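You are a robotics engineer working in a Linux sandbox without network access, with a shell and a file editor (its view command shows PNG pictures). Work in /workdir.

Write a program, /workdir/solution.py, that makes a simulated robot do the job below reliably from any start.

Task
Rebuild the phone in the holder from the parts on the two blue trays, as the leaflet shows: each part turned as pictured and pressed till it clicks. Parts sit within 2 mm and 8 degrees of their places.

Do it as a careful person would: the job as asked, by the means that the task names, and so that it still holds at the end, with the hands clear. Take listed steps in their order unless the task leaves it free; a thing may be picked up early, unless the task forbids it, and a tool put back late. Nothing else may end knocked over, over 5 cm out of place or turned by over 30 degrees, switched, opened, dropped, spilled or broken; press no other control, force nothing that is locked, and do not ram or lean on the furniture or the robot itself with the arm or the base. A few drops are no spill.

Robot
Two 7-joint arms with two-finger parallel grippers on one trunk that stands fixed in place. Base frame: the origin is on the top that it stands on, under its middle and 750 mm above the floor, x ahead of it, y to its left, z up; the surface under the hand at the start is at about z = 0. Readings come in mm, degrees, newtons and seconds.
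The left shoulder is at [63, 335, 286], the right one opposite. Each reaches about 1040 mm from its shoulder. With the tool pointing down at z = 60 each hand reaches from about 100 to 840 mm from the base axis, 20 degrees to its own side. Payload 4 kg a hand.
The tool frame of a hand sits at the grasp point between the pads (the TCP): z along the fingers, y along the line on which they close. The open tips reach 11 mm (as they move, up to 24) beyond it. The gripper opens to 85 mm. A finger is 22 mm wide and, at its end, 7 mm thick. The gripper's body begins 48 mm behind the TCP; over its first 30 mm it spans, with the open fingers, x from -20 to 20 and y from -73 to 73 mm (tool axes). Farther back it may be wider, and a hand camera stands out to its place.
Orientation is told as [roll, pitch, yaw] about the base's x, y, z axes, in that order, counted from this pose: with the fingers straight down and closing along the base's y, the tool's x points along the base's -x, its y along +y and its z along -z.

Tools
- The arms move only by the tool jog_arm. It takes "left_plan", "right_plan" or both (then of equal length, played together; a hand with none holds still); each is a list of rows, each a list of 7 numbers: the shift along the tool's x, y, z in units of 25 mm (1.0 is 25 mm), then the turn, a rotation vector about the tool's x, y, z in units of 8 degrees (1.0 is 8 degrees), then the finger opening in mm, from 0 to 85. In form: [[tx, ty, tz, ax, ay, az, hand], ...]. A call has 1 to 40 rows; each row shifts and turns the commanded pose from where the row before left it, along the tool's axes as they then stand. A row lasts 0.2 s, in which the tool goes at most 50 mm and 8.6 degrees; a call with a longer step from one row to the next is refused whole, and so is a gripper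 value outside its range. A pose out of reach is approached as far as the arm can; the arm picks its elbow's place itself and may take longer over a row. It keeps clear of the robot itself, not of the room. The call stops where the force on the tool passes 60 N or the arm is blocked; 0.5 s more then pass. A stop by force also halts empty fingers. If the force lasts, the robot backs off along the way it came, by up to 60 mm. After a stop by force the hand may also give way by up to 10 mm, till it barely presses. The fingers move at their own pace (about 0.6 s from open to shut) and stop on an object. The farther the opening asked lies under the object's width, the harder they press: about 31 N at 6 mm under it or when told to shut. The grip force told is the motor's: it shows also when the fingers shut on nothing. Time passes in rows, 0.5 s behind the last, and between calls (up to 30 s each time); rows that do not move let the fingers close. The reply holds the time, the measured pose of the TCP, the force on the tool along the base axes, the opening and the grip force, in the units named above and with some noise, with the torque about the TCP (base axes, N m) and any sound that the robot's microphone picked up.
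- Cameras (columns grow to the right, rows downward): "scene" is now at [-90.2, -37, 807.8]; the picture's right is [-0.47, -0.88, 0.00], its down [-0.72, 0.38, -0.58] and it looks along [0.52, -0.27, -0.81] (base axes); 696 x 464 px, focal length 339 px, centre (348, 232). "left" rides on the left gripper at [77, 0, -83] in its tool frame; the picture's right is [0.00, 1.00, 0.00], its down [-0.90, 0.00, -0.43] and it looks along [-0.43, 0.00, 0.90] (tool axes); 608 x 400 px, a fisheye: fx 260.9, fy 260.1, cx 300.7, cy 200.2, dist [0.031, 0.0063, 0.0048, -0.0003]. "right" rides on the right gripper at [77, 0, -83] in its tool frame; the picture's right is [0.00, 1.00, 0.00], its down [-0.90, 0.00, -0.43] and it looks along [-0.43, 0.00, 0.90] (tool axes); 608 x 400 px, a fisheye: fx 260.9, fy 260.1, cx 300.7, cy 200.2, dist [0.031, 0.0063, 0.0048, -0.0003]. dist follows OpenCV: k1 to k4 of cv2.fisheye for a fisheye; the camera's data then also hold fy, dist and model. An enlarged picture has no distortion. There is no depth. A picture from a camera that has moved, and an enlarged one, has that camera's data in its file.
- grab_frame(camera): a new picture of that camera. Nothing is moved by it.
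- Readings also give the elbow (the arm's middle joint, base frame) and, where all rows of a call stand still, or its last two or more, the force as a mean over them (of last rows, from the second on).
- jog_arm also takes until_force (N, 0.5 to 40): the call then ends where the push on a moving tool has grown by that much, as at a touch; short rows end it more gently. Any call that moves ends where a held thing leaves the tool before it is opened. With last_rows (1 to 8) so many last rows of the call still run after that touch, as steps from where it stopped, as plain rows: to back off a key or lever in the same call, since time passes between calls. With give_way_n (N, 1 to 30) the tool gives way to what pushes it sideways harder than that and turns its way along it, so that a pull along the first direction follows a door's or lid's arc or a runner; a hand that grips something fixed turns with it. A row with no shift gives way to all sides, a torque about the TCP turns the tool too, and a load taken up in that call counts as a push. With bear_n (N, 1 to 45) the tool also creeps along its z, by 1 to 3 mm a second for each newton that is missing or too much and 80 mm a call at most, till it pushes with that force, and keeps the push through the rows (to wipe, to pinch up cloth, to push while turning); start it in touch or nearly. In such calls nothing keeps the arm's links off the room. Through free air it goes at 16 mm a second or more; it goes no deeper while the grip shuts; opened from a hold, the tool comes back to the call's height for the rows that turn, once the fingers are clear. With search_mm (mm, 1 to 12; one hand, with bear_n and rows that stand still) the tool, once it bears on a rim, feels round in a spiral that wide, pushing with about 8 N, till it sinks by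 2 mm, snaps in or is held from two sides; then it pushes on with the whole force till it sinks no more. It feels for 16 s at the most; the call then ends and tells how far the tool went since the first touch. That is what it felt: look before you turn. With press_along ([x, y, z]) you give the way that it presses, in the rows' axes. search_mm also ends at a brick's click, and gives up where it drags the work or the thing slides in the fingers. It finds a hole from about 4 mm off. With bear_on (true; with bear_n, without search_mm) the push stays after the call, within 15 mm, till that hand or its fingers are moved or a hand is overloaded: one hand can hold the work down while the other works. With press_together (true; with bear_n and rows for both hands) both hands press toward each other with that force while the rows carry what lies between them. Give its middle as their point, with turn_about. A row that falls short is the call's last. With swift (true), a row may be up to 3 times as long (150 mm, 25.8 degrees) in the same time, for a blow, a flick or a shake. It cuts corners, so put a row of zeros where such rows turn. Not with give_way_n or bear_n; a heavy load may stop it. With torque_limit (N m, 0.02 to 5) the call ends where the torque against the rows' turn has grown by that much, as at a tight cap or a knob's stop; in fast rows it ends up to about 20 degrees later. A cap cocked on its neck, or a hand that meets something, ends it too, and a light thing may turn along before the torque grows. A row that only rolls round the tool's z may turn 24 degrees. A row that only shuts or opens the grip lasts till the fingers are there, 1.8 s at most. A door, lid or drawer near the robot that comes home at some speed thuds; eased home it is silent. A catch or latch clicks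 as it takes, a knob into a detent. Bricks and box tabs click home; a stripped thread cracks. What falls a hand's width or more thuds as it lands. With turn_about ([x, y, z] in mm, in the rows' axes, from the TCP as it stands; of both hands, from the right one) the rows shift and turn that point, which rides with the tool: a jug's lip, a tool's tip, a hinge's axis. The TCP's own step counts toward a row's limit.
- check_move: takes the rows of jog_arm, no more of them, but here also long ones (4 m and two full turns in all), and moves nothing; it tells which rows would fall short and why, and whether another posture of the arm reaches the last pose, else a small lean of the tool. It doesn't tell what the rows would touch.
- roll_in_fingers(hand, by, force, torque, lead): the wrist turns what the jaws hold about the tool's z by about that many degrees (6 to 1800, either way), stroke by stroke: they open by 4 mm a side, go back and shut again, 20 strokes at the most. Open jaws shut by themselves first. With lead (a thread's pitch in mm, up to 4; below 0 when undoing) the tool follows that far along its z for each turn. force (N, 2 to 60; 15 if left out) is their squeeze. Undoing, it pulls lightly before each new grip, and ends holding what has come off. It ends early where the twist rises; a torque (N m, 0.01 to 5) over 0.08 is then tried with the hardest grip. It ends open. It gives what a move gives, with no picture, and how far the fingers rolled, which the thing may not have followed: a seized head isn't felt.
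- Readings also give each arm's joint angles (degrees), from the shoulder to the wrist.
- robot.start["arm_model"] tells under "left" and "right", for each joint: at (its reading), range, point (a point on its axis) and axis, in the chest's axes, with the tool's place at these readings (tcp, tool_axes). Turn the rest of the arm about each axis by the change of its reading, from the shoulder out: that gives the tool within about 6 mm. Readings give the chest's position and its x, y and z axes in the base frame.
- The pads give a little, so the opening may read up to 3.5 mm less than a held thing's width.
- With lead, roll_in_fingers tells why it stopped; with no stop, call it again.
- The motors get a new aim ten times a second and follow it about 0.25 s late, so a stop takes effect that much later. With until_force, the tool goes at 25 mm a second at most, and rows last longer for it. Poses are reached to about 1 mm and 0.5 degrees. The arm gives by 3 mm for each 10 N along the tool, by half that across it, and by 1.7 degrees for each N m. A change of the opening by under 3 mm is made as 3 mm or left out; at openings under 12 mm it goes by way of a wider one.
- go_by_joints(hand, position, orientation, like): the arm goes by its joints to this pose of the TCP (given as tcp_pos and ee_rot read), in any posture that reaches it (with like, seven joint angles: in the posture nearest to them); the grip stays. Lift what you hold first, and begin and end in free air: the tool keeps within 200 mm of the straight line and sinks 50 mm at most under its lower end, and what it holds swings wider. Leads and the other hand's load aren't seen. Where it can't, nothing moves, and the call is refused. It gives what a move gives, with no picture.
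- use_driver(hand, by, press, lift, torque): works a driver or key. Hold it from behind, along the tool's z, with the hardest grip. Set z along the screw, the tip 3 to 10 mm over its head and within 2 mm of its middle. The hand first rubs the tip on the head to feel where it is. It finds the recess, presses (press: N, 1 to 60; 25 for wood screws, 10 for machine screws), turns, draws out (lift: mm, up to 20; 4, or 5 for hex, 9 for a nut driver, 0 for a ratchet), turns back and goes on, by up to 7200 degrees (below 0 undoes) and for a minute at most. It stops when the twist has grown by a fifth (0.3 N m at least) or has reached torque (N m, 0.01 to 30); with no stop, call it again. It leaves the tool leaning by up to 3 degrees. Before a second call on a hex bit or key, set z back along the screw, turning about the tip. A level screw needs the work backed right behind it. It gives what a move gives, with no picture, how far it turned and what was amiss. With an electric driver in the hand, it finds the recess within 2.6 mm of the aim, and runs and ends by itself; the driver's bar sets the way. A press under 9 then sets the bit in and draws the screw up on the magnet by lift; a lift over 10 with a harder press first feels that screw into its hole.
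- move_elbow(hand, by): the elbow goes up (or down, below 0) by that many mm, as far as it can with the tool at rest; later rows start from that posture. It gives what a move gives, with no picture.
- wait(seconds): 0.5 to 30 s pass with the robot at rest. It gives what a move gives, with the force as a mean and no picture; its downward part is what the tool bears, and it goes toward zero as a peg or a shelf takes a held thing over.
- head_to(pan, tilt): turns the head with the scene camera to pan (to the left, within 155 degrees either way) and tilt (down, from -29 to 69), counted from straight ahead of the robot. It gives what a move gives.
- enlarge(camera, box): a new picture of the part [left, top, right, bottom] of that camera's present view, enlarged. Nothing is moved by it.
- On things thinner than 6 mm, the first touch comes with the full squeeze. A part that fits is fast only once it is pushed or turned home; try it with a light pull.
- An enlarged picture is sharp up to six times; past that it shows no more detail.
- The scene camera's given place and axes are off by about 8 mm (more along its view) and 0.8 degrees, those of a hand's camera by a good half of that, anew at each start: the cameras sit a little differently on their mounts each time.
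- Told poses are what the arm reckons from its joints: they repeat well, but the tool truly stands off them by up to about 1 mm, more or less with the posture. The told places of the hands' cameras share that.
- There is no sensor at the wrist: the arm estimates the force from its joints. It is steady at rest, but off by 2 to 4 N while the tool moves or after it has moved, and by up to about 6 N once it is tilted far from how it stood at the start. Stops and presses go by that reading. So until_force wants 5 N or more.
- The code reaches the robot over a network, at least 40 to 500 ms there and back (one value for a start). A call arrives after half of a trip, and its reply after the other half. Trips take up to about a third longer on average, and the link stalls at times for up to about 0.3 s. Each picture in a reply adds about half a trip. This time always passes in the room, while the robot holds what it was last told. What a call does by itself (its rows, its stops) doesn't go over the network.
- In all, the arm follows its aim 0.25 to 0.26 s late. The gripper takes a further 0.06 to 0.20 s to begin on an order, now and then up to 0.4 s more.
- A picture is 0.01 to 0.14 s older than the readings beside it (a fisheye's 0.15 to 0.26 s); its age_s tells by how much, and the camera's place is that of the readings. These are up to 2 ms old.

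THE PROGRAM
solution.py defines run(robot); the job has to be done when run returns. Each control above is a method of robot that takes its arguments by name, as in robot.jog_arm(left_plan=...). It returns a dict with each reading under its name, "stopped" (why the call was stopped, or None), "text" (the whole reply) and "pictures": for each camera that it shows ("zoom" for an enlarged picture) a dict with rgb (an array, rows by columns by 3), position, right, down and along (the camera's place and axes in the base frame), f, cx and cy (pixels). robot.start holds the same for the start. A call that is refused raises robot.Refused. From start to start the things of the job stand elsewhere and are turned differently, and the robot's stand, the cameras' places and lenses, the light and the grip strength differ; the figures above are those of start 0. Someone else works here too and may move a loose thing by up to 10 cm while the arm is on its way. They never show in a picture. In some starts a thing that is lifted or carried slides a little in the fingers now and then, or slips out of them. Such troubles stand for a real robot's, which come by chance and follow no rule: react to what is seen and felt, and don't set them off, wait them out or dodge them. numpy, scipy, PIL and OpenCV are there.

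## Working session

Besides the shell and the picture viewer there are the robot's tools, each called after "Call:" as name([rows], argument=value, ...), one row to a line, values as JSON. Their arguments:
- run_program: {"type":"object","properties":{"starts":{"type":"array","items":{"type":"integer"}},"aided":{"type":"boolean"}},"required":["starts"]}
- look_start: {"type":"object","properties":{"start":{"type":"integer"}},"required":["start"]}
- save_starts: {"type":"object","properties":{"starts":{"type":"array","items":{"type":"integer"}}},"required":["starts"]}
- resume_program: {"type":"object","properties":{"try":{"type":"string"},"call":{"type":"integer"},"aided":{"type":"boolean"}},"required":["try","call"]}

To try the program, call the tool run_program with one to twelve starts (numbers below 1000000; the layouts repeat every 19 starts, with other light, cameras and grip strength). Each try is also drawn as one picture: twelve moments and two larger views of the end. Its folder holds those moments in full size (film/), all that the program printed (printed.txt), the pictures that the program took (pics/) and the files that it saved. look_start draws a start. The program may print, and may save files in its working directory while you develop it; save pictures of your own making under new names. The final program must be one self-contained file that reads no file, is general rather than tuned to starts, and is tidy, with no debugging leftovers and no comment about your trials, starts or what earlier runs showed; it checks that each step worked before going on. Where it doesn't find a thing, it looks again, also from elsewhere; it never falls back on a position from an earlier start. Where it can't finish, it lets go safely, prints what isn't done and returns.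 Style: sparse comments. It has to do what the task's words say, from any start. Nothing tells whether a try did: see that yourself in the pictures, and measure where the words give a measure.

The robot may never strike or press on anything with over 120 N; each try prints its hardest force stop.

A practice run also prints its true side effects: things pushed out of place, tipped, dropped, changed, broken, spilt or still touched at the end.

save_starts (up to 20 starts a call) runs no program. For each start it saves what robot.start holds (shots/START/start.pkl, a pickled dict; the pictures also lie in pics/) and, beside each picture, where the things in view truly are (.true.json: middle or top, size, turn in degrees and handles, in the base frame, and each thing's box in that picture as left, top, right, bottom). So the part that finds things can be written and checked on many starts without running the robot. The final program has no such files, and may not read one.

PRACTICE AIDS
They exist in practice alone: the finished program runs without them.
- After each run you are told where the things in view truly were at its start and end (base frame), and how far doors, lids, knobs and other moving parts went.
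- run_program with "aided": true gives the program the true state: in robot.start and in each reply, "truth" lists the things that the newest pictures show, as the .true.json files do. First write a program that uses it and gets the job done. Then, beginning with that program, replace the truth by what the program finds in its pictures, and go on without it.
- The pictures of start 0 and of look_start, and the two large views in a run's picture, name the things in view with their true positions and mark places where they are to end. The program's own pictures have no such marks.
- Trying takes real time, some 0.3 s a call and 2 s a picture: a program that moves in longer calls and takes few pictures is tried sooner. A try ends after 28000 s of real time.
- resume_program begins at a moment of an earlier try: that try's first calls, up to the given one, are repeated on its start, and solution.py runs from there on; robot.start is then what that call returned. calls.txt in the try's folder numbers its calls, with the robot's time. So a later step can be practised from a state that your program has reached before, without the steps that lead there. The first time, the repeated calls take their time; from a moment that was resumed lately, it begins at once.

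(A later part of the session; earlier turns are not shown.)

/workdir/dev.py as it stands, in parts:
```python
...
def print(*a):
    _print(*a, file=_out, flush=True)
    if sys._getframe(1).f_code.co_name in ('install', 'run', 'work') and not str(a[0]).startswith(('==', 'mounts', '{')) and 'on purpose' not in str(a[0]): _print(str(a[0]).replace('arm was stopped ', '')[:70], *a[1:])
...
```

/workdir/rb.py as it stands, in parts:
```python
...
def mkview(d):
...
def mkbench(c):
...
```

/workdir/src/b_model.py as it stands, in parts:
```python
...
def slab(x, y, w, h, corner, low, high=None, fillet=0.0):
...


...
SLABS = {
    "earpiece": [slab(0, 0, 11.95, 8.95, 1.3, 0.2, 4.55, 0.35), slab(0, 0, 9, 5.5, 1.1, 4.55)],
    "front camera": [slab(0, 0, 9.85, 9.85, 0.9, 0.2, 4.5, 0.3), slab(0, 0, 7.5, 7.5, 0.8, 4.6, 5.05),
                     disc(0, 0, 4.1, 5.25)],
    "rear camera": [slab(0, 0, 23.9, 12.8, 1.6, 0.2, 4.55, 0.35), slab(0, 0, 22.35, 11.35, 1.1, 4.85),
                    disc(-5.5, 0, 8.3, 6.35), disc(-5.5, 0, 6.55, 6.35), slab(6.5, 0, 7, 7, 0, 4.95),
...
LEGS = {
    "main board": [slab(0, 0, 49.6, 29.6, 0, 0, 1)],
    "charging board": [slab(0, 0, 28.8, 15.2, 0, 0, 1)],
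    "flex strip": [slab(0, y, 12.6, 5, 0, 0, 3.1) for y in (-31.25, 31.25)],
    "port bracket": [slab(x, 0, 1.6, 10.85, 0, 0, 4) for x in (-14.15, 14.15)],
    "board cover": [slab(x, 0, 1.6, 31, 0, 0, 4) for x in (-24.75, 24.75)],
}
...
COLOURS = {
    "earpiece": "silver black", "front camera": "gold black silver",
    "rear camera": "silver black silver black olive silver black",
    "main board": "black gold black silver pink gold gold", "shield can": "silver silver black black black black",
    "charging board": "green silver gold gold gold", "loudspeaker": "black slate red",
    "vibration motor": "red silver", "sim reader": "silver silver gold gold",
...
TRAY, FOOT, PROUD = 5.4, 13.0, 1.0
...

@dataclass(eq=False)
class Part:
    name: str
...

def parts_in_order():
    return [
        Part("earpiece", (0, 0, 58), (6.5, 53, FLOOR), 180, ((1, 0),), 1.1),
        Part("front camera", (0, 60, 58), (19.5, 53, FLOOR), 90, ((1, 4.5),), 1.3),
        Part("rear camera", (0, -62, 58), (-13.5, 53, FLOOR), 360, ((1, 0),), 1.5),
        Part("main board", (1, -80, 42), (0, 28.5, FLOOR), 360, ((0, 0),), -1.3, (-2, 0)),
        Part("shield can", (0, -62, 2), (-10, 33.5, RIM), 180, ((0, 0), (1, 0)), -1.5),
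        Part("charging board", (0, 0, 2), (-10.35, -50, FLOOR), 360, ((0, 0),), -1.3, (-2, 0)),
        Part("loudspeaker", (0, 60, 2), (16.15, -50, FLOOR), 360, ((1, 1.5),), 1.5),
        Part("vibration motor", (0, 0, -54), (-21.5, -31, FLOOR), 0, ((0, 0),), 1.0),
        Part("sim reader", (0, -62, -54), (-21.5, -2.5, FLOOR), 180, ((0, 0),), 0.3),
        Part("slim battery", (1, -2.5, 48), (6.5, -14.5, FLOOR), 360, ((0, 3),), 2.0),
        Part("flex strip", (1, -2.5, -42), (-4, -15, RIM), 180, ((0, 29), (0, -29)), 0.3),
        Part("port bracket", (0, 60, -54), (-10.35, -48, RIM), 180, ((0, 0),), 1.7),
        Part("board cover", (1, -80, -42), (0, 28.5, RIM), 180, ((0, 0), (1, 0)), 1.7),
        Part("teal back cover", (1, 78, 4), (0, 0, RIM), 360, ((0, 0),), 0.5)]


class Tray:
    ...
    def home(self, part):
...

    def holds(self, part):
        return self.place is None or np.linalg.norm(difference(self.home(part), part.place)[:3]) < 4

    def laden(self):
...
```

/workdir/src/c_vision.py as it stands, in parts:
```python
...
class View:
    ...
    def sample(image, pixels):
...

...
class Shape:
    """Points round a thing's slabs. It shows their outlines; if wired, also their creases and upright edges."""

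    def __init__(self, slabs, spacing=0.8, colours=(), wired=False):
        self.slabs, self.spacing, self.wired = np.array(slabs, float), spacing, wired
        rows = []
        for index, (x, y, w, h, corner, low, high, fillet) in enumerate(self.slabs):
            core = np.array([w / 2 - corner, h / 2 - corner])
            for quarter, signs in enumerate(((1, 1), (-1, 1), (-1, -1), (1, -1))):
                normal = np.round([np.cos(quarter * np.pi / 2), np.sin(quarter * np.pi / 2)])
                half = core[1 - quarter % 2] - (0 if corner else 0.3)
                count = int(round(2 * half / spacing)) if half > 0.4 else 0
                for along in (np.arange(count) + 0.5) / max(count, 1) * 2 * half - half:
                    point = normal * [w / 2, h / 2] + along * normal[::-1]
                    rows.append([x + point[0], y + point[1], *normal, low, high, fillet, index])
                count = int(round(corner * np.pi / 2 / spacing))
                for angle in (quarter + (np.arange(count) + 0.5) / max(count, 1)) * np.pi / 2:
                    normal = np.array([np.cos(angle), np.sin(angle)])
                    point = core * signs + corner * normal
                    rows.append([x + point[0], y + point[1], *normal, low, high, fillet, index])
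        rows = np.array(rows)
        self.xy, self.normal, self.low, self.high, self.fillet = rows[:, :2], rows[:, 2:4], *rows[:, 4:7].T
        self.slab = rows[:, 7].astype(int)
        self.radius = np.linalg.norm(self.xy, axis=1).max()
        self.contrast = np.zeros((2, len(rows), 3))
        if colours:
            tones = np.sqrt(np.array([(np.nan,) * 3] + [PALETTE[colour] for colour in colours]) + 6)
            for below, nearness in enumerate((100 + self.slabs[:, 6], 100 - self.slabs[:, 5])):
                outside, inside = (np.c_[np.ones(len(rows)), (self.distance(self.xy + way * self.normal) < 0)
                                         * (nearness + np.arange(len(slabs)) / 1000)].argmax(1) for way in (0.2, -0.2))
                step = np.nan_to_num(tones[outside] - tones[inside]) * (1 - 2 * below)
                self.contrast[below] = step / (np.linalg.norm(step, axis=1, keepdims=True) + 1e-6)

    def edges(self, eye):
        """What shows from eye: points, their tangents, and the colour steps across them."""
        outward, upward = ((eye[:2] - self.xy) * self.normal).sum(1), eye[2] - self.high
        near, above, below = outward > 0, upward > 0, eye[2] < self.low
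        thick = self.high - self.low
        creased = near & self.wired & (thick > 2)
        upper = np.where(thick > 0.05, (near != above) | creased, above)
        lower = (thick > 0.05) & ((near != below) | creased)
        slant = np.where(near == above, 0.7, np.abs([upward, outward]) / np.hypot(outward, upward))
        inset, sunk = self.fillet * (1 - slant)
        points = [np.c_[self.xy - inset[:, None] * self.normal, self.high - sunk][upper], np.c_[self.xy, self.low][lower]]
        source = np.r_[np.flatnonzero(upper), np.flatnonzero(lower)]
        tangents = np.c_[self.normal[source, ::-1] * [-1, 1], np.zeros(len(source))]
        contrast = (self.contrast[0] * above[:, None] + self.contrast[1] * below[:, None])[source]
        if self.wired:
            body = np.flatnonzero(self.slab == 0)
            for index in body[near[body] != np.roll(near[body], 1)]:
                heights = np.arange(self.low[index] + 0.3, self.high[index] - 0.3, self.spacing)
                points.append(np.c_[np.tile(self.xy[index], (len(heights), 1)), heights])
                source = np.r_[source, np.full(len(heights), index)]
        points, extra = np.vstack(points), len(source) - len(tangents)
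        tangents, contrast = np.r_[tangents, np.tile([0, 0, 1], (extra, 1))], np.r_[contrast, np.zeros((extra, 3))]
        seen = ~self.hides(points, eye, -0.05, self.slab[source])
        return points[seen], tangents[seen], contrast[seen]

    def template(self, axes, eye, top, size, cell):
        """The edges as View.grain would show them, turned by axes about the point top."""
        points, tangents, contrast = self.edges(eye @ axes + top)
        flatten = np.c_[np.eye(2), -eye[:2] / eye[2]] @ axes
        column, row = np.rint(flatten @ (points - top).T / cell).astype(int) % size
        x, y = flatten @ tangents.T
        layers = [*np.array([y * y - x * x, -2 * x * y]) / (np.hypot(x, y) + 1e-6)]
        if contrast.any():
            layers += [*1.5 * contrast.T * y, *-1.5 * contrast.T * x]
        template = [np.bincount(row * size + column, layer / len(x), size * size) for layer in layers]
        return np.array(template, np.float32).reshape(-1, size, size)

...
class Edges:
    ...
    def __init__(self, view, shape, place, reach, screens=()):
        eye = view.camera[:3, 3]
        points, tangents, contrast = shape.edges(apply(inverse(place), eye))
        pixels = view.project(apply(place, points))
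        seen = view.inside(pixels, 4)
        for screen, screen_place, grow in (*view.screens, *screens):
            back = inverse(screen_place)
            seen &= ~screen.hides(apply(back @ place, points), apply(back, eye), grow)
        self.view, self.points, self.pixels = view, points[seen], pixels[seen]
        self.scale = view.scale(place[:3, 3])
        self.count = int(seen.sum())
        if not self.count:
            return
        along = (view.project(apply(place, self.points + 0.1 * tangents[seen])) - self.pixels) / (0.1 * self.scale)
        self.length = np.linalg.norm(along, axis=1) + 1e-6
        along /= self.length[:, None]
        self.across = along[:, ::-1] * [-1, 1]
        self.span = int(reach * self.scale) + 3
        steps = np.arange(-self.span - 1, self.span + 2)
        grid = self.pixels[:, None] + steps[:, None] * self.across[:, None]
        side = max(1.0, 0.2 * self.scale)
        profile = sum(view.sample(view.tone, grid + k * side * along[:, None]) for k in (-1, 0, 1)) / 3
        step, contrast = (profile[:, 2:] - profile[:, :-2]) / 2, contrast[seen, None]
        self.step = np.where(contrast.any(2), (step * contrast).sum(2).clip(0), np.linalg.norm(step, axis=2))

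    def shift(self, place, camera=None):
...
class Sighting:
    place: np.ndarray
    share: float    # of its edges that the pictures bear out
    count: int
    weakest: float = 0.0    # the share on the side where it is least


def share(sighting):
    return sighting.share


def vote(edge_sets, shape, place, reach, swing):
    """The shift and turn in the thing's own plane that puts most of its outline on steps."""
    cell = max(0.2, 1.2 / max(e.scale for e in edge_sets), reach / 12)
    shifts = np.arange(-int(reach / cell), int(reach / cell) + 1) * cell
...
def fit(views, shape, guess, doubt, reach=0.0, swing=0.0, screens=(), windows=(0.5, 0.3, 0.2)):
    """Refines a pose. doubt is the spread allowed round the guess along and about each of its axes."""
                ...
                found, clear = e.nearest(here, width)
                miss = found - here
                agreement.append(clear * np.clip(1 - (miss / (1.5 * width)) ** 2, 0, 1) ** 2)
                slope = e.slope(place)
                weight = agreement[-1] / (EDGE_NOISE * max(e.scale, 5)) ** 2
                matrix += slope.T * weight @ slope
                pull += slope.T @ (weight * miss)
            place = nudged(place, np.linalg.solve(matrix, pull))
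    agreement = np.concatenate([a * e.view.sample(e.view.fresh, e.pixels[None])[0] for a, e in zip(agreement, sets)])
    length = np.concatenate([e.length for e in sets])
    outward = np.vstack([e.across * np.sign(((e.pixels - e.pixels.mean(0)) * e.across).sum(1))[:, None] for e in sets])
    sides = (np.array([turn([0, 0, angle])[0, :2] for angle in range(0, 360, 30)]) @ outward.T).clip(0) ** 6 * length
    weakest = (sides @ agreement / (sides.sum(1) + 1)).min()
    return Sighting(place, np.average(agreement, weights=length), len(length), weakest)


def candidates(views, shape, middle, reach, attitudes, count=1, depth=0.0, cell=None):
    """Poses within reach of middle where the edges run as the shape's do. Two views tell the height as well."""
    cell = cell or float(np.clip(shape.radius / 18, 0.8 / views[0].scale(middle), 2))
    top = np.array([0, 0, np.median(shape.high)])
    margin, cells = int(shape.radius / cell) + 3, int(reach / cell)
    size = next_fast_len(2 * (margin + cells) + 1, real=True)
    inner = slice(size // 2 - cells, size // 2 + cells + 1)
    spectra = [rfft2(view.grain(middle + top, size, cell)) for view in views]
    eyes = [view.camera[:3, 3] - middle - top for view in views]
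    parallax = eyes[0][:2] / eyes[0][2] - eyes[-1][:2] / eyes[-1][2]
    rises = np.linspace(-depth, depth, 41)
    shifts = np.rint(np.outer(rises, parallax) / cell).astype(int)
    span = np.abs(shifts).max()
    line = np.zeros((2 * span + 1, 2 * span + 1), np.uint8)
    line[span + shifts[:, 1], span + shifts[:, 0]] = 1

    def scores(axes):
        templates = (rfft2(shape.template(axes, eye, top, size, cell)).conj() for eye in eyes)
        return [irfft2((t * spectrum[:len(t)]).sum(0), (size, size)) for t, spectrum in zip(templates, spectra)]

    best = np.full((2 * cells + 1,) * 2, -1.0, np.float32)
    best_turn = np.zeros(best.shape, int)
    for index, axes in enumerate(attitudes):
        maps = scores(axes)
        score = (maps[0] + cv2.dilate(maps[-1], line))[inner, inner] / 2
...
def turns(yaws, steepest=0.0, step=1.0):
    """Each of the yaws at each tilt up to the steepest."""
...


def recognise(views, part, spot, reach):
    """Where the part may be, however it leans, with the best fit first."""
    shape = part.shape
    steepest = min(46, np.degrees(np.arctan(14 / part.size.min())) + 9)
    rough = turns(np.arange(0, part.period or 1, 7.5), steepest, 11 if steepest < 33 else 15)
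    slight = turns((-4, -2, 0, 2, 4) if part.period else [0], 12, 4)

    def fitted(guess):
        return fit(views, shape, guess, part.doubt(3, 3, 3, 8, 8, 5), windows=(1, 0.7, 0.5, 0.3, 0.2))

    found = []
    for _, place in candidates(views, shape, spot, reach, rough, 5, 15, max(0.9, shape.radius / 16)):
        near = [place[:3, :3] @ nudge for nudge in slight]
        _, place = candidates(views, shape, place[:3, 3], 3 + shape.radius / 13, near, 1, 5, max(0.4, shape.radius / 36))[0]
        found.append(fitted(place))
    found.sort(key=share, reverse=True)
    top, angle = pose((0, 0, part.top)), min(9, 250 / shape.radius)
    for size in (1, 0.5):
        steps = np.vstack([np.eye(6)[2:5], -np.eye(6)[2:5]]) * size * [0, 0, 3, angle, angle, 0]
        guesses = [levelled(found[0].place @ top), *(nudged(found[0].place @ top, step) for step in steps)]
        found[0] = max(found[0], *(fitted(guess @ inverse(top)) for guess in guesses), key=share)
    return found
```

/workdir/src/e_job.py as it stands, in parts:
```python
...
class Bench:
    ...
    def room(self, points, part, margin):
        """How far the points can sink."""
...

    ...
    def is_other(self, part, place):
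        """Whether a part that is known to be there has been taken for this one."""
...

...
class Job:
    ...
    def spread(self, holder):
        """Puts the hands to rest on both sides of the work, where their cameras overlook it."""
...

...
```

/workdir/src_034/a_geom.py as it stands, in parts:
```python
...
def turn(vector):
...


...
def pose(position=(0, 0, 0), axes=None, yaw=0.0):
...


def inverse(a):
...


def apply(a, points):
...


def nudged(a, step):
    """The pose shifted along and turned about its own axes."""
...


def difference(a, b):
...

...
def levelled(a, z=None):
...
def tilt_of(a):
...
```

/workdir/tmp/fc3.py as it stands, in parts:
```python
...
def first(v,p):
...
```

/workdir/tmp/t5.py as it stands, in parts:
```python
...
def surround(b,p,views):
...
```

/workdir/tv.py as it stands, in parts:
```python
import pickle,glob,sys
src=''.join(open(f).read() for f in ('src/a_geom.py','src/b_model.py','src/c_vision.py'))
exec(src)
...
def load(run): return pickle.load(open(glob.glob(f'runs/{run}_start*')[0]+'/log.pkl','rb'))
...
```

View /workdir/tmp/a.png

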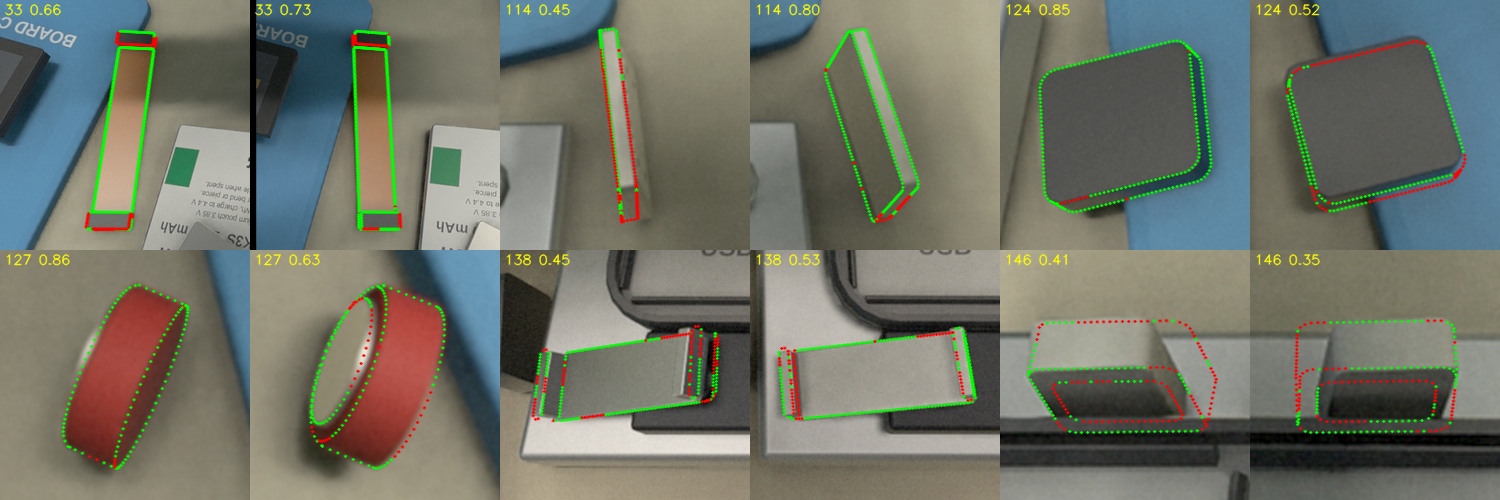

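```bash
cd /workdir; python - <<'P'
s=open('src/c_vision.py').read()
s=s.replace('''    def __init__(self, slabs, spacing=0.8, colours=(), wired=False):
        self.slabs, self.spacing, self.wired = np.array(slabs, float), spacing, wired
''','''    def __init__(self, slabs, spacing=0.8, colours=(), wired=False, frame=np.eye(4)):
        self.slabs, self.spacing, self.wired, self.frame = np.array(slabs, float), spacing, wired, frame
''')
s=s.replace('''        self.radius = np.linalg.norm(self.xy, axis=1).max()
''','''        self.radius = np.linalg.norm(self.xy, axis=1).max()
        self.level = np.median(apply(frame, np.c_[self.xy, self.high if frame[2, 2] > 0 else self.low])[:, 2])
''')
s=s.replace('''        outward, upward = ((eye[:2] - self.xy) * self.normal).sum(1), eye[2] - self.high
''','''        eye = apply(inverse(self.frame), eye)
        outward, upward = ((eye[:2] - self.xy) * self.normal).sum(1), eye[2] - self.high
''')
s=s.replace("        return points[seen], tangents[seen], contrast[seen]","        return apply(self.frame, points[seen]), tangents[seen] @ self.frame[:3, :3].T, contrast[seen]")
s=s.replace('''        layers = [*np.array([y * y - x * x, -2 * x * y]) / (np.hypot(x, y) + 1e-6)]
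        if contrast.any():
            layers += [*1.5 * contrast.T * y, *-1.5 * contrast.T * x]
        template = [np.bincount(row * size + column, layer / len(x), size * size) for layer in layers]
''','''        length = np.hypot(x, y) + 1e-6
        run = np.array([y * y - x * x, -2 * x * y]) / length ** 2
        weight = 1 - 0.8 * self.wired * np.average(run, axis=1, weights=length) @ run
        layers = [*run * length]
        if contrast.any():
            layers += [*1.5 * contrast.T * y, *-1.5 * contrast.T * x]
        template = [np.bincount(row * size + column, layer * weight / (weight @ length), size * size) for layer in layers]
''')
s=s.replace("top = np.array([0, 0, np.median(shape.high)])","top = np.array([0, 0, shape.level])")
a=s.index("def recognise(")
s=s[:a]+'''def recognise(views, aspect, spot, reach):
    """Where a part may lie in this aspect, however it leans, with the best fit first."""
    shape, period = aspect.whole, aspect.period
    steepest = min(31 if aspect.swing else 46, np.degrees(np.arctan(14 / aspect.size.min())) + 9)
    rough = turns(np.arange(0, period or 1, 7.5), steepest, 11 if steepest < 30 else 15)
    slight = turns((-4, -2, 0, 2, 4) if period else [0], 12, 4)

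    def fitted(guess):
        """The two views may be a little at odds, so each judges the fit by itself."""
        place = fit(views, shape, guess, aspect.doubt(3, 3, 3, 8, 8, 5), windows=(1, 0.7, 0.5, 0.3)).place
        each = [fit([view], shape, place, aspect.doubt(1, 1, 1, 2, 2, 1), 1.3) for view in views]
        place = pose(np.mean([seen.place[:3, 3] for seen in each], 0), place[:3, :3])
        return Sighting(place, np.mean([(seen.share + seen.weakest) / 2 for seen in each]), 0)

    found = []
    for _, place in candidates(views, shape, spot, reach, rough, 4, 15, max(0.9, shape.radius / 16)):
        near = [place[:3, :3] @ nudge for nudge in slight]
        _, place = candidates(views, shape, place[:3, 3], 3 + shape.radius / 13, near, 1, 5, max(0.4, shape.radius / 36))[0]
        found.append(fitted(place))
    found.sort(key=share, reverse=True)
    top, angle = pose((0, 0, aspect.top)), min(9, 250 / shape.radius)
    for size in (1, 0.5):
        steps = np.vstack([np.eye(6)[2:5], -np.eye(6)[2:5]]) * size * [0, 0, 3, angle, angle, 0]
        guesses = [levelled(found[0].place @ top), *(nudged(found[0].place @ top, step) for step in steps)]
        found[0] = max(found[0], *(fitted(guess @ inverse(top)) for guess in guesses), key=share)
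    return found
'''
s=s.replace('''    line[span + shifts[:, 1], span + shifts[:, 0]] = 1
''','''    line[span + shifts[:, 1], span + shifts[:, 0]] = 1
    line = cv2.dilate(np.pad(line, 1), cv2.getStructuringElement(cv2.MORPH_CROSS, (3, 3))) if depth else line
''')
open('src/c_vision.py','w').write(s)

s=open('src/b_model.py').read()
a=s.index('@dataclass(eq=False)\nclass Part:'); b=s.index('def parts_in_order')
s=s[:a]+'''class Aspect:
    """A part with one of its faces up: turned by swing about its x or y axis. On its side, its foot is toward y."""

    def __init__(self, name, period, swing=0, axis=0):
        slabs, legs, colours = SLABS[name], LEGS.get(name, []), COLOURS[name].split()
        self.period, self.swing = 360 if swing == 90 else period, swing
        _, _, length, breadth, self.corner, *_ = slabs[0]
        rim = max(high for _, _, w, h, _, _, high, _ in slabs if w > 0.93 * length and h > 0.93 * breadth)
        axes = turn([swing, 0, 0]) @ turn([0, 0, 180 + 90 * axis if swing == 90 else 0])
        *self.size, self.rim = np.abs(axes @ [length, breadth, rim])
        self.size = np.array(self.size)
        frame = pose([0, 0, self.rim / 2] - axes @ [0, 0, rim / 2], axes)
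        colours += ["silver" if name == "port bracket" else "black"] * len(legs)
        self.whole = Shape(slabs + legs, 0.5, colours, True, frame)
        self.shape = self.whole if swing else Shape(slabs, 0.5, colours[:len(slabs)])
        self.top = self.rim if swing else float(self.shape.high.max())
        self.sole = np.array([(*xy, 0) for xy in product(*[np.linspace(-1, 1, 7) * (half - 0.3 * self.corner)
                                                            for half in self.size / 2])])

    def doubt(self, *spread):
        return [*spread[:5], spread[5] if self.period else 0.01]


@dataclass(eq=False)
class Part:
    name: str
    home: tuple     # its tray, and its pedestal's place there
    seat: tuple     # the middle of its foot in the phone
    symmetry: int   # the turn after which it looks the same; 0 if round
    grips: tuple    # those with room in the phone: the axis along which the fingers close, the shift across
    bite: float     # the height of the fingertips over its foot
    button: tuple = (0, 0)

    def __post_init__(self):
        self.aspect = Aspect(self.name, self.symmetry)
        sides = [axis for axis in (0, 1)[:1 + (self.symmetry >= 180)] if self.size[1 - axis] < 19]
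        self.aspects = [self.aspect, Aspect(self.name, self.symmetry, 180),
                        *(Aspect(self.name, self.symmetry, 90, axis) for axis in sides)]
        under = SLABS[self.name][0][5]
        self.pedestal = slab(*self.home[1:], *0.7 * self.size, 0, TRAY, FOOT + (under if under > 2 else 0))
        self.place = None
        self.failures = Counter()

    def __getattr__(self, name):
        return getattr(self.aspect, name)

    def slabs_at(self, x, y, z):
        return [np.add(s, (x, y, 0, 0, 0, z, z, 0)) for s in SLABS[self.name]]

    def spare_grips(self):
        """The ways to take it when it lies badly."""
        if self.swing == 90:
            return [(0, 0)]
        if self.name == "flex strip" or not self.period:
            return self.grips
        grips = [(axis, shift) for axis in (0, 1) for shift in range(-48, 49, 4)
                 if self.size[axis] < 70 and abs(shift) <= self.size[1 - axis] / 2 - self.corner + 6]
        return [(axis, shift) for axis, shift in grips if self.name != "charging board" or axis == 0 or shift < -6]


'''+s[b:]
s=s.replace('''        return self.place is None or np.linalg.norm(difference(self.home(part), part.place)[:3]) < 4
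''','''        return self.place is None or not part.swing and np.linalg.norm(difference(self.home(part), part.place)[:3]) < 4
''')
s=s.replace("[slab(x, 0, 1.6, 10.85, 0, 0, 4) for x in (-14.15, 14.15)]","[slab(x, 0, 2, 10.85, 0, 0, 4) for x in (-14, 14)]").replace("[slab(x, 0, 1.6, 31, 0, 0, 4) for x in (-24.75, 24.75)]","[slab(x, 0, 2, 31, 0, 0, 4) for x in (-24.5, 24.5)]")
open('src/b_model.py','w').write(s)
P
cat > tmp/t6.py <<'P'
__name__='x'; exec(open('tmp/t5.py').read())
cv2.setNumThreads(1)
def one(k,sure=9):
    c=SET[k]; b,p=mkbench(c); views=[mkview(d) for d in c['views']]; surround(b,p,views); out=[]; t=time.time()
    for i,a in enumerate(p.aspects):
        p.aspect=a
        for s in recognise(views,a,c['spot'],40):
            gap=[b.room(apply(s.place,a.sole),p,m) for m in (-1.5,0,1.5)]
            out.append(dict(i=i,place=s.place,q=s.share,g=min(gap,key=abs),other=b.is_other(p,s.place),mid=apply(s.place,[0,0,a.top/2])))
        if out[0]['q']>sure: break
    return out,time.time()-t
if sys.argv[0].endswith('t6.py'):
  part=int(sys.argv[1]); sel=eval(sys.argv[2]); res={}
  for k in sel[part::2]:
    res[k]=one(k,float(sys.argv[3]) if len(sys.argv)>3 else 9); pickle.dump(res,open(f'tmp/r6_{part}.pkl','wb'))
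P
cat > tmp/t7.py <<'P'
import pickle,numpy as np,sys
exec(open('src/a_geom.py').read())
SET=pickle.load(open('tmp/set.pkl','rb')); R={}
for i in (0,1): R.update(pickle.load(open(f'tmp/r6_{i}.pkl','rb')))
for k in sorted(R):
    c=SET[k]; out,t=R[k]; tr=c['truth']
    for o in out: o['ok']=np.linalg.norm(o['mid'][:2]-tr[:2])<4.5
    f=lambda o:f"{'UDSS'[o['i']]}{'*' if o['ok'] else ''} {o['q']:.2f} t{tilt_of(o['place']):.0f} g{o['g']:.0f}{'o' if o['other'] else ''}"
    good=[max(g,key=lambda o:o['q']) for i in range(4) if (g:=[o for o in out if o['ok'] and o['i']==i])]
    bad=sorted([o for o in out if not o['ok'] and abs(o['g'])<4],key=lambda o:-o['q'])[:1]
    if len(sys.argv)>1 and eval(sys.argv[1]): continue
    print(k,c['name'][:8],int(tr[4]) if c['present'] else '-',f'{t:.0f}s',' | '.join(map(f,good+bad)))
P
export OMP_NUM_THREADS=1 OPENBLAS_NUM_THREADS=1; SEL="[33,38,103,104,114,124,127,130,138,146,151,154,165,169,174,105,106,115,116,126,139,140,147,152,155,156,166,167]"; (timeout 570 python tmp/t6.py 0 "$SEL" & timeout 570 python tmp/t6.py 1 "$SEL"; wait) ; python tmp/t7.py
```

```text
33 flex str 169 53s D 0.36 t21 g3
38 flex str 171 50s D* 0.65 t9 g-2 | U 0.48 t6 g-3
103 front ca 48 37s U* 0.60 t46 g0 | D* 0.48 t5 g-2 | S* 0.60 t44 g1 | D 0.31 t32 g1
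104 front ca 180 33s U* 0.23 t14 g-11 | D* 0.75 t4 g-0 | S* 0.44 t17 g5
105 front ca - 34s D 0.21 t25 g-3
106 front ca - 34s D 0.34 t25 g-2
114 shield c 90 44s D 0.32 t33 g-2
115 shield c - 40s D 0.25 t10 g3
116 shield c - 42s U 0.26 t62 g-2
124 loudspea 180 68s U* 0.25 t25 g-2 | D* 0.75 t2 g-0
126 loudspea - 62s D 0.25 t24 g0
127 vibratio 90 22s D* 0.18 t31 g-7 | S* 0.63 t3 g-1 | U 0.14 t25 g-3
130 sim read 55 47s U* 0.18 t37 g-15 | S* 0.34 t24 g-0 | D 0.30 t4 g-2
138 port bra 157 49s U* 0.49 t33 g-8 | D* 0.47 t19 g-3 | S 0.20 t16 g-4
139 port bra - 43s D 0.34 t25 g-1
146 earpiece 90 49s U* 0.25 t38 g-7 | S* 0.26 t12 g-1 | S* 0.37 t3 g-1 | S 0.27 t24 g-2
147 earpiece - 45s D 0.25 t15 g-1
151 front ca 180 35s D* 0.71 t2 g-1 | S* 0.25 t7 g-3 | S 0.31 t4 g-1
154 rear cam 180 54s D* 0.83 t1 g1 | S* 0.28 t7 g-6 | U 0.17 t34 g-1
165 charging 166 65s U* 0.44 t15 g-2 | D* 0.55 t15 g-1 | S* 0.28 t58 g-1 | S 0.21 t26 g0
169 loudspea 180 66s U* 0.42 t1 g1 | D* 0.75 t5 g0 | S* 0.73 t88 g1 | S* 0.37 t39 g-9 | S 0.27 t38 g-4
174 sim read 180 47s U* 0.51 t0 g1 | D* 0.77 t0 g-0 | S 0.15 t34 g-1
```

```bash
cd /workdir; cat > tmp/t10.py <<'P'
exec(open('tmp/t6.py').read())
import cProfile,pstats
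cProfile.run('one(169)','tmp/prof'); pstats.Stats('tmp/prof').sort_stats('cumtime').print_stats(16)
print(SET[33]['spot'],SET[33]['truth'],SET[114]['spot'])
P
OMP_NUM_THREADS=1 OPENBLAS_NUM_THREADS=1 python tmp/t10.py | cut -c1-130 | tail -24
```

```text
   Ordered by: cumulative time
   List reduced from 334 to 16 due to restriction <16>

   ncalls  tottime  percall  cumtime  percall filename:lineno(function)
        1    0.000    0.000   67.874   67.874 {built-in method builtins.exec}
        1    0.001    0.001   67.874   67.874 <string>:1(<module>)
        1    0.002    0.002   67.873   67.873 <string>:3(one)
        4    0.012    0.003   65.743   16.436 <string>:607(recognise)
       20    0.637    0.032   47.893    2.395 <string>:559(candidates)
     5616    1.072    0.000   45.688    0.008 <string>:576(scores)
    16848    0.419    0.000   40.406    0.002 <string>:577(<genexpr>)
    11232    5.534    0.000   30.745    0.003 <string>:402(template)
    12416    6.948    0.001   22.999    0.002 <string>:376(edges)
      219    0.605    0.003   18.371    0.084 <string>:521(fit)
       72    0.008    0.000   17.738    0.246 <string>:614(fitted)
       64    0.001    0.000   13.636    0.213 <string>:631(<genexpr>)


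[ 280.72 -120.16   10.  ] [278.0, -148.0, 5.0, 91.0, 169.0] [316.58   7.3   10.  ]
```

```bash
cd /workdir; python - <<'P'
s=open('src/c_vision.py').read()
s=s.replace("    for size in (1, 0.5):\n","    for size in (1, 0.5) * int(found[0].share > 0.3):\n")
open('src/c_vision.py','w').write(s)
import pickle
S=pickle.load(open('tmp/set.pkl','rb')); seen=set(); sel=[]
for k,c in enumerate(S):
    key=(c['run'],c['name'],*c['truth'])
    if c['present'] and c['truth'][4]<=46 and key not in seen: seen.add(key); sel.append(k)
print(len(sel)); open('tmp/sel.txt','w').write(str(sel))
P
export OMP_NUM_THREADS=1 OPENBLAS_NUM_THREADS=1; SEL=$(cat tmp/sel.txt); nohup python tmp/t6.py 0 "$SEL" 0.6 >tmp/o0 2>&1 &
export OMP_NUM_THREADS=1 OPENBLAS_NUM_THREADS=1; SEL=$(cat tmp/sel.txt); nohup python tmp/t6.py 1 "$SEL" 0.6 >tmp/o1 2>&1 &
sleep 1; grep -B7 -A1 "arm was stopped (stopped" runs/034_start9/log.txt runs/034_start18/log.txt | cut -d: -f2- | sed 's/^runs[^ ]*txt-//' | tr -s ' ' | cut -c1-250
```

```text
75
 INSPECT [315.91 13.95] True [314.81 12.28 3. ] yaw -82.4 tilt 18.8 11.2s
 truth [315.0, 14.0, 4.0] -82.0 19
 grasp ('right', 1, -8, -28, 15, False, 'shield can') ov 0.72 [ 31. 34. -7. 122. -58. 26. -66.] 7.4s
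706 r take.lower tips [314.02 27.37 6.24] F [2. 0.2 0.7] w 19.9 0.0 STOP 
 v73 take d [ 1. 0.26 -0.67 -0.58 0.24 0.44] z 3.39 share 0.80 n 304
720 r take.grip tips [312.85 26.49 5.72] F [-1.3 4.7 3.9] w 15.1 18.4 
 the held thing left the tool; the commanded pose is now the measured one']
shield can: the right arm was stopped (stopped in row 2 (right hand): the held thing left the tool; the commanded pose is now the measured one); trying again
722 r let_go.grip tips [314.47 23.59 17.77] F [ 0.6 -2. -2. ] w 16.0 0.2 
--
 INSPECT [297.35 -50.77] True [308.33 -77.55 15.3 ] yaw -92.8 tilt 16.0 10.2s
 truth [307.0, -78.0, 18.0] -93.0 15
 grasp ('left', 0, 4, 0, 0, False, 'teal back cover') ov 2.40 [ 46. 53. -34. 80. 34. 74. -85.] 6.1s
2114 l take.lower tips [312.82 -77.43 14.62] F [ 0.9 -0.7 3.4] w 65.1 0.4 STOP 
 v224 take d [-0.08 -0.94 1.05 0.44 -0.14 -0.18] z 14.37 share 0.57 n 874
2118 l take.grip tips [310.56 -79.4 15.64] F [ 1.7 -0.3 3.8] w 60.1 17.9 
 the held thing left the tool; the commanded pose is now the measured one']
teal back cover: the left arm was stopped (stopped in row 6 (left hand): the held thing left the tool; the commanded pose is now the measured one); trying again
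2122 l let_go.grip tips [ 304.79 -151.52 36.95] F [0.8 1.1 1.9] w 61.5 0.0 
--
 INSPECT [ 301.17 -243.79] True [ 297.64 -261.99 11.84] yaw -80.8 tilt 13.2 8.4s
 truth [297.0, -262.0, 15.0] -81.0 14
 grasp ('left', 0, 29, 10, 0, False, 'flex strip') ov 1.31 [ 64. 59. 1. 53. -4. 69. -71.] 0.8s
2010 l take.lower tips [ 328.8 -257.2 5.24] F [-0.4 -0.8 0.3] w 17.6 0.0 STOP 
 v196 take d [ 0.35 -2.32 0.4 -0.39 0.28 -0.65] z 11.99 share 0.86 n 402
2018 l take.grip tips [ 325.85 -258.4 5.04] F [-1.3 -2.5 2.4] w 12.2 15.8 
 the held thing left the tool; the commanded pose is now the measured one']
flex strip: the left arm was stopped (stopped in row 4 (left hand): the held thing left the tool; the commanded pose is now the measured one); trying again
2021 l let_go.grip tips [ 325.6 -258.53 30.44] F [ 0.9 -2.1 -0.9] w 12.2 0.1 
```

```bash
cd /workdir; sleep 420; python tmp/t7.py | cut -c1-120
```

```text
0 earpiece 0 30s U* 0.41 t1 g-0 | D* 0.34 t5 g2 | S* 0.21 t49 g-2 | S 0.19 t12 g2
1 front ca 0 10s U* 0.76 t2 g-0
6 front ca 0 6s U* 0.81 t1 g-0
8 rear cam 0 19s U* 0.61 t1 g-1
9 main boa 6 23s U* 0.52 t5 g-0 | D* 0.25 t3 g-1 | U 0.20 t13 g1
13 shield c 27 9s U* 0.65 t27 g-0 | U 0.19 t13 g-4
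16 shield c 7 11s U* 0.69 t6 g5 | U 0.31 t10 g0
19 charging 13 35s U* 0.60 t14 g0 | S 0.11 t32 g2
23 loudspea 0 39s U* 0.45 t2 g1 | D* 0.40 t22 g-9 | S* 0.22 t24 g-11 | S* 0.20 t51 g-3 | S 0.11 t28 g0
26 vibratio 0 3s U* 0.76 t2 g-0
27 sim read 3 21s U* 0.57 t3 g-1 | D* 0.47 t6 g-2 | D 0.28 t9 g-3
28 slim bat 15 25s U* 0.48 t14 g0 | D* 0.50 t15 g-0 | D 0.25 t2 g-1
39 port bra 12 21s U* 0.50 t15 g-2 | D* 0.25 t5 g1 | S* 0.30 t47 g-4 | D 0.23 t14 g-0
42 board co 0 10s U* 0.61 t1 g-4 | U 0.25 t4 g-4
43 board co 10 23s U* 0.54 t11 g0 | D* 0.30 t6 g-1 | U 0.14 t15 g-4
44 board co 7 16s U* 0.53 t7 g-1 | D* 0.24 t17 g-1
45 teal bac 11 13s U* 0.62 t12 g-5 | U 0.21 t9 g1
50 teal bac 11 12s U* 0.71 t10 g-4 | U 0.16 t10 g-2
54 earpiece 0 11s U* 0.76 t1 g0
55 front ca 15 21s U* 0.56 t14 g0 | D* 0.47 t3 g-1 | S* 0.56 t76 g0 | D 0.18 t10 g-3
56 rear cam 0 19s U* 0.78 t2 g-0
59 main boa 8 18s U* 0.69 t8 g-0 | U 0.21 t29 g3
63 main boa 9 14s U* 0.67 t10 g-0 | U 0.28 t21 g4
67 shield c 0 12s U* 0.66 t0 g-1 | U 0.16 t25 g4
72 charging 0 35s U* 0.37 t1 g-1 | U 0.12 t34 g1
73 loudspea 0 17s U* 0.61 t1 g0
78 vibratio 0 3s U* 0.74 t2 g-1
79 sim read 0 28s U* 0.50 t0 g1 | D* 0.37 t4 g-4 | S* 0.23 t19 g-10 | D 0.34 t10 g-1
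80 slim bat 10 27s U* 0.59 t9 g0 | D* 0.58 t10 g0 | D 0.33 t3 g-2
84 slim bat 11 25s U* 0.56 t11 g1 | D* 0.58 t10 g-0 | D 0.23 t12 g1
88 flex str 3 13s U* 0.63 t4 g-2 | U 0.14 t22 g2
89 flex str 0 12s U* 0.73 t1 g-2
94 port bra 35 29s U* 0.60 t34 g-0 | D* 0.25 t19 g-2 | S* 0.60 t62 g-0 | D 0.24 t10 g3
96 board co 14 13s U* 0.62 t15 g-1
97 teal bac 7 24s U* 0.58 t9 g-3 | D* 0.69 t7 g-2 | U 0.12 t14 g-2
101 earpiece 0 9s U* 0.78 t1 g0
102 earpiece 0 36s U* 0.54 t12 g-2 | D* 0.60 t12 g-4 | S* 0.56 t79 g-1 | S* 0.28 t14 g3
108 rear cam 0 18s U* 0.84 t0 g-0 | U 0.14 t16 g-2
109 rear cam 0 20s U* 0.83 t1 g-0
110 main boa 18 19s U* 0.76 t18 g1
111 main boa 9 19s U* 0.70 t9 g-1
112 shield c 19 11s U* 0.62 t19 g-0 | U 0.21 t20 g-4
120 charging 10 38s U* 0.47 t12 g0 | D 0.17 t9 g-2
134 slim bat 0 16s U* 0.62 t1 g1 | U 0.21 t10 g-2
136 flex str 14 36s U* 0.59 t15 g-2 | D 0.44 t16 g-1
```

```bash
cd /workdir; sleep 200; python tmp/t7.py "k<137" | cut -c1-120; pgrep -f t6.py; python - <<'P'
s=open('src/c_vision.py').read()
s=s.replace('''    weakest: float = 0.0    # the share on the side where it is least
''','''    merit: float = 0.0
''')
a=s.index("    agreement = np.concatenate([a * e.view"); b=s.index("def candidates(")
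s=s[:a]+'''    return judged(place, sets, agreement)


def judged(place, sets, agreement):
    """The merit of a find rests on its weakest side and on its coloured marks as well."""
    agreement = np.concatenate([a * e.view.sample(e.view.fresh, e.pixels[None])[0] for a, e in zip(agreement, sets)])
    length = np.concatenate([e.length for e in sets])
    marks = length * np.concatenate([e.coloured for e in sets])
    outward = np.vstack([e.across * np.sign(((e.pixels - e.pixels.mean(0)) * e.across).sum(1))[:, None] for e in sets])
    sides = (np.array([turn([0, 0, angle])[0, :2] for angle in range(0, 360, 30)]) @ outward.T).clip(0) ** 6 * length
    overall, weakest = np.average(agreement, weights=length), (sides @ agreement / (sides.sum(1) + 1)).min()
    merit = (overall + weakest) / 2 + 0.4 * marks @ (agreement - 0.4) / (marks.sum() + 10)
    return Sighting(place, overall, len(length), merit)


'''+s[b:]
s=s.replace('''        step, contrast = (profile[:, 2:] - profile[:, :-2]) / 2, contrast[seen, None]
        self.step = np.where(contrast.any(2), (step * contrast).sum(2).clip(0), np.linalg.norm(step, axis=2))
''','''        step, self.coloured = (profile[:, 2:] - profile[:, :-2]) / 2, contrast[seen].any(1)
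        self.step = np.where(self.coloured[:, None], (step * contrast[seen, None]).sum(2).clip(0),
                             np.linalg.norm(step, axis=2))
''')
a=s.index("def recognise(")
s=s[:a]+'''def recognise(views, aspect, spot, reach):
    """Where a part may lie in this aspect, however it leans: poses with their merits, the best first."""
    shape, period = aspect.whole, aspect.period
    steepest = min(31 if aspect.swing else 46, np.degrees(np.arctan(14 / aspect.size.min())) + 9)
    rough = turns(np.arange(0, period or 1, 7.5), steepest, 11 if steepest < 30 else 15)
    slight = turns((-4, -2, 0, 2, 4) if period else [0], 12, 4)

    def fitted(guess):
        """The two views may be a little at odds, so each judges the fit by itself."""
        place = fit(views, shape, guess, aspect.doubt(3, 3, 3, 8, 8, 5), windows=(1, 0.7, 0.5, 0.3)).place
        each = [fit([view], shape, place, aspect.doubt(1, 1, 1, 2, 2, 1), 1.3) for view in views]
        middle = np.mean([seen.place[:3, 3] for seen in each], 0)
        return np.mean([seen.merit for seen in each]), pose(middle, place[:3, :3])

    found = []
    for _, place in candidates(views, shape, spot, reach, rough, 4, 15, max(0.9, shape.radius / 16)):
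        near, cell = [place[:3, :3] @ nudge for nudge in slight], max(0.4, shape.radius / 36)
        found.append(fitted(candidates(views, shape, place[:3, 3], 3 + shape.radius / 13, near, 1, 5, cell)[0][1]))
    found.sort(key=first, reverse=True)
    top, angle = pose((0, 0, aspect.top)), min(9, 250 / shape.radius)
    for size in (1, 0.5) * int(found[0][0] > 0.25):
        steps = np.vstack([np.eye(6)[2:5], -np.eye(6)[2:5]]) * size * [0, 0, 3, angle, angle, 0]
        guesses = [levelled(found[0][1] @ top), *(nudged(found[0][1] @ top, step) for step in steps)]
        found[0] = max(found[0], *(fitted(guess @ inverse(top)) for guess in guesses), key=first)
    return found
'''
s=s.replace('''def share(sighting):
    return sighting.share
''','''def share(sighting):
    return sighting.share


def first(items):
    return items[0]
''')
open('src/c_vision.py','w').write(s)
s=open('tmp/t6.py').read()
s=s.replace("for s in recognise(views,a,c['spot'],40):","for q,pl in recognise(views,a,c['spot'],40):\n            s=Sighting(pl,q,0)")
open('tmp/t6.py','w').write(s)
P
grep -n "first" src/d_arm.py | head
```

```text
137 flex str 0 15s U* 0.67 t1 g-2 | U 0.22 t47 g-0
141 board co 3 16s U* 0.62 t3 g-1 | U 0.19 t14 g-1
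142 board co 18 13s U* 0.60 t18 g-5 | U 0.25 t20 g-3
143 teal bac 15 28s U* 0.49 t17 g-3 | D* 0.56 t16 g-5 | D 0.27 t22 g-2
144 teal bac 11 11s U* 0.61 t11 g-1
145 teal bac 4 15s U* 0.75 t5 g-2
153 rear cam 0 18s U* 0.70 t0 g0
157 main boa 0 19s U* 0.70 t0 g0
158 main boa 18 17s U* 0.68 t17 g-0 | U 0.28 t30 g3
159 main boa 0 18s U* 0.83 t0 g0
160 shield c 23 14s U* 0.67 t23 g-0 | U 0.26 t10 g-3
164 charging 18 40s U* 0.49 t19 g0 | U 0.19 t12 g-0
168 loudspea 11 18s U* 0.60 t10 g-0
172 vibratio 0 3s U* 0.74 t4 g-1
173 vibratio 0 3s U* 0.77 t3 g-1
178 slim bat 26 16s U* 0.69 t24 g1 | U 0.16 t9 g-2
180 slim bat 14 31s U* 0.51 t13 g0 | D* 0.56 t14 g-0 | D 0.25 t21 g4
182 flex str 14 15s U* 0.61 t13 g-3 | U 0.24 t8 g-1
184 flex str 0 11s U* 0.78 t2 g-2
7171
7173
97:        first, last = (np.array([np.hypot(*end[:2]), bearing(end), end[2]]) for end in ends)
99:        length = np.linalg.norm((last - first) * [1, np.radians(max(first[0], last[0])), 1])
103:            radius, angle, height = first + t * (last - first)
169:        for first in range(0, len(poses), 40):
170:            path = [self.sent] + poses[first:first + 40]
216:        """Goes to the first target, changing posture on the way if the later ones need that."""
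```

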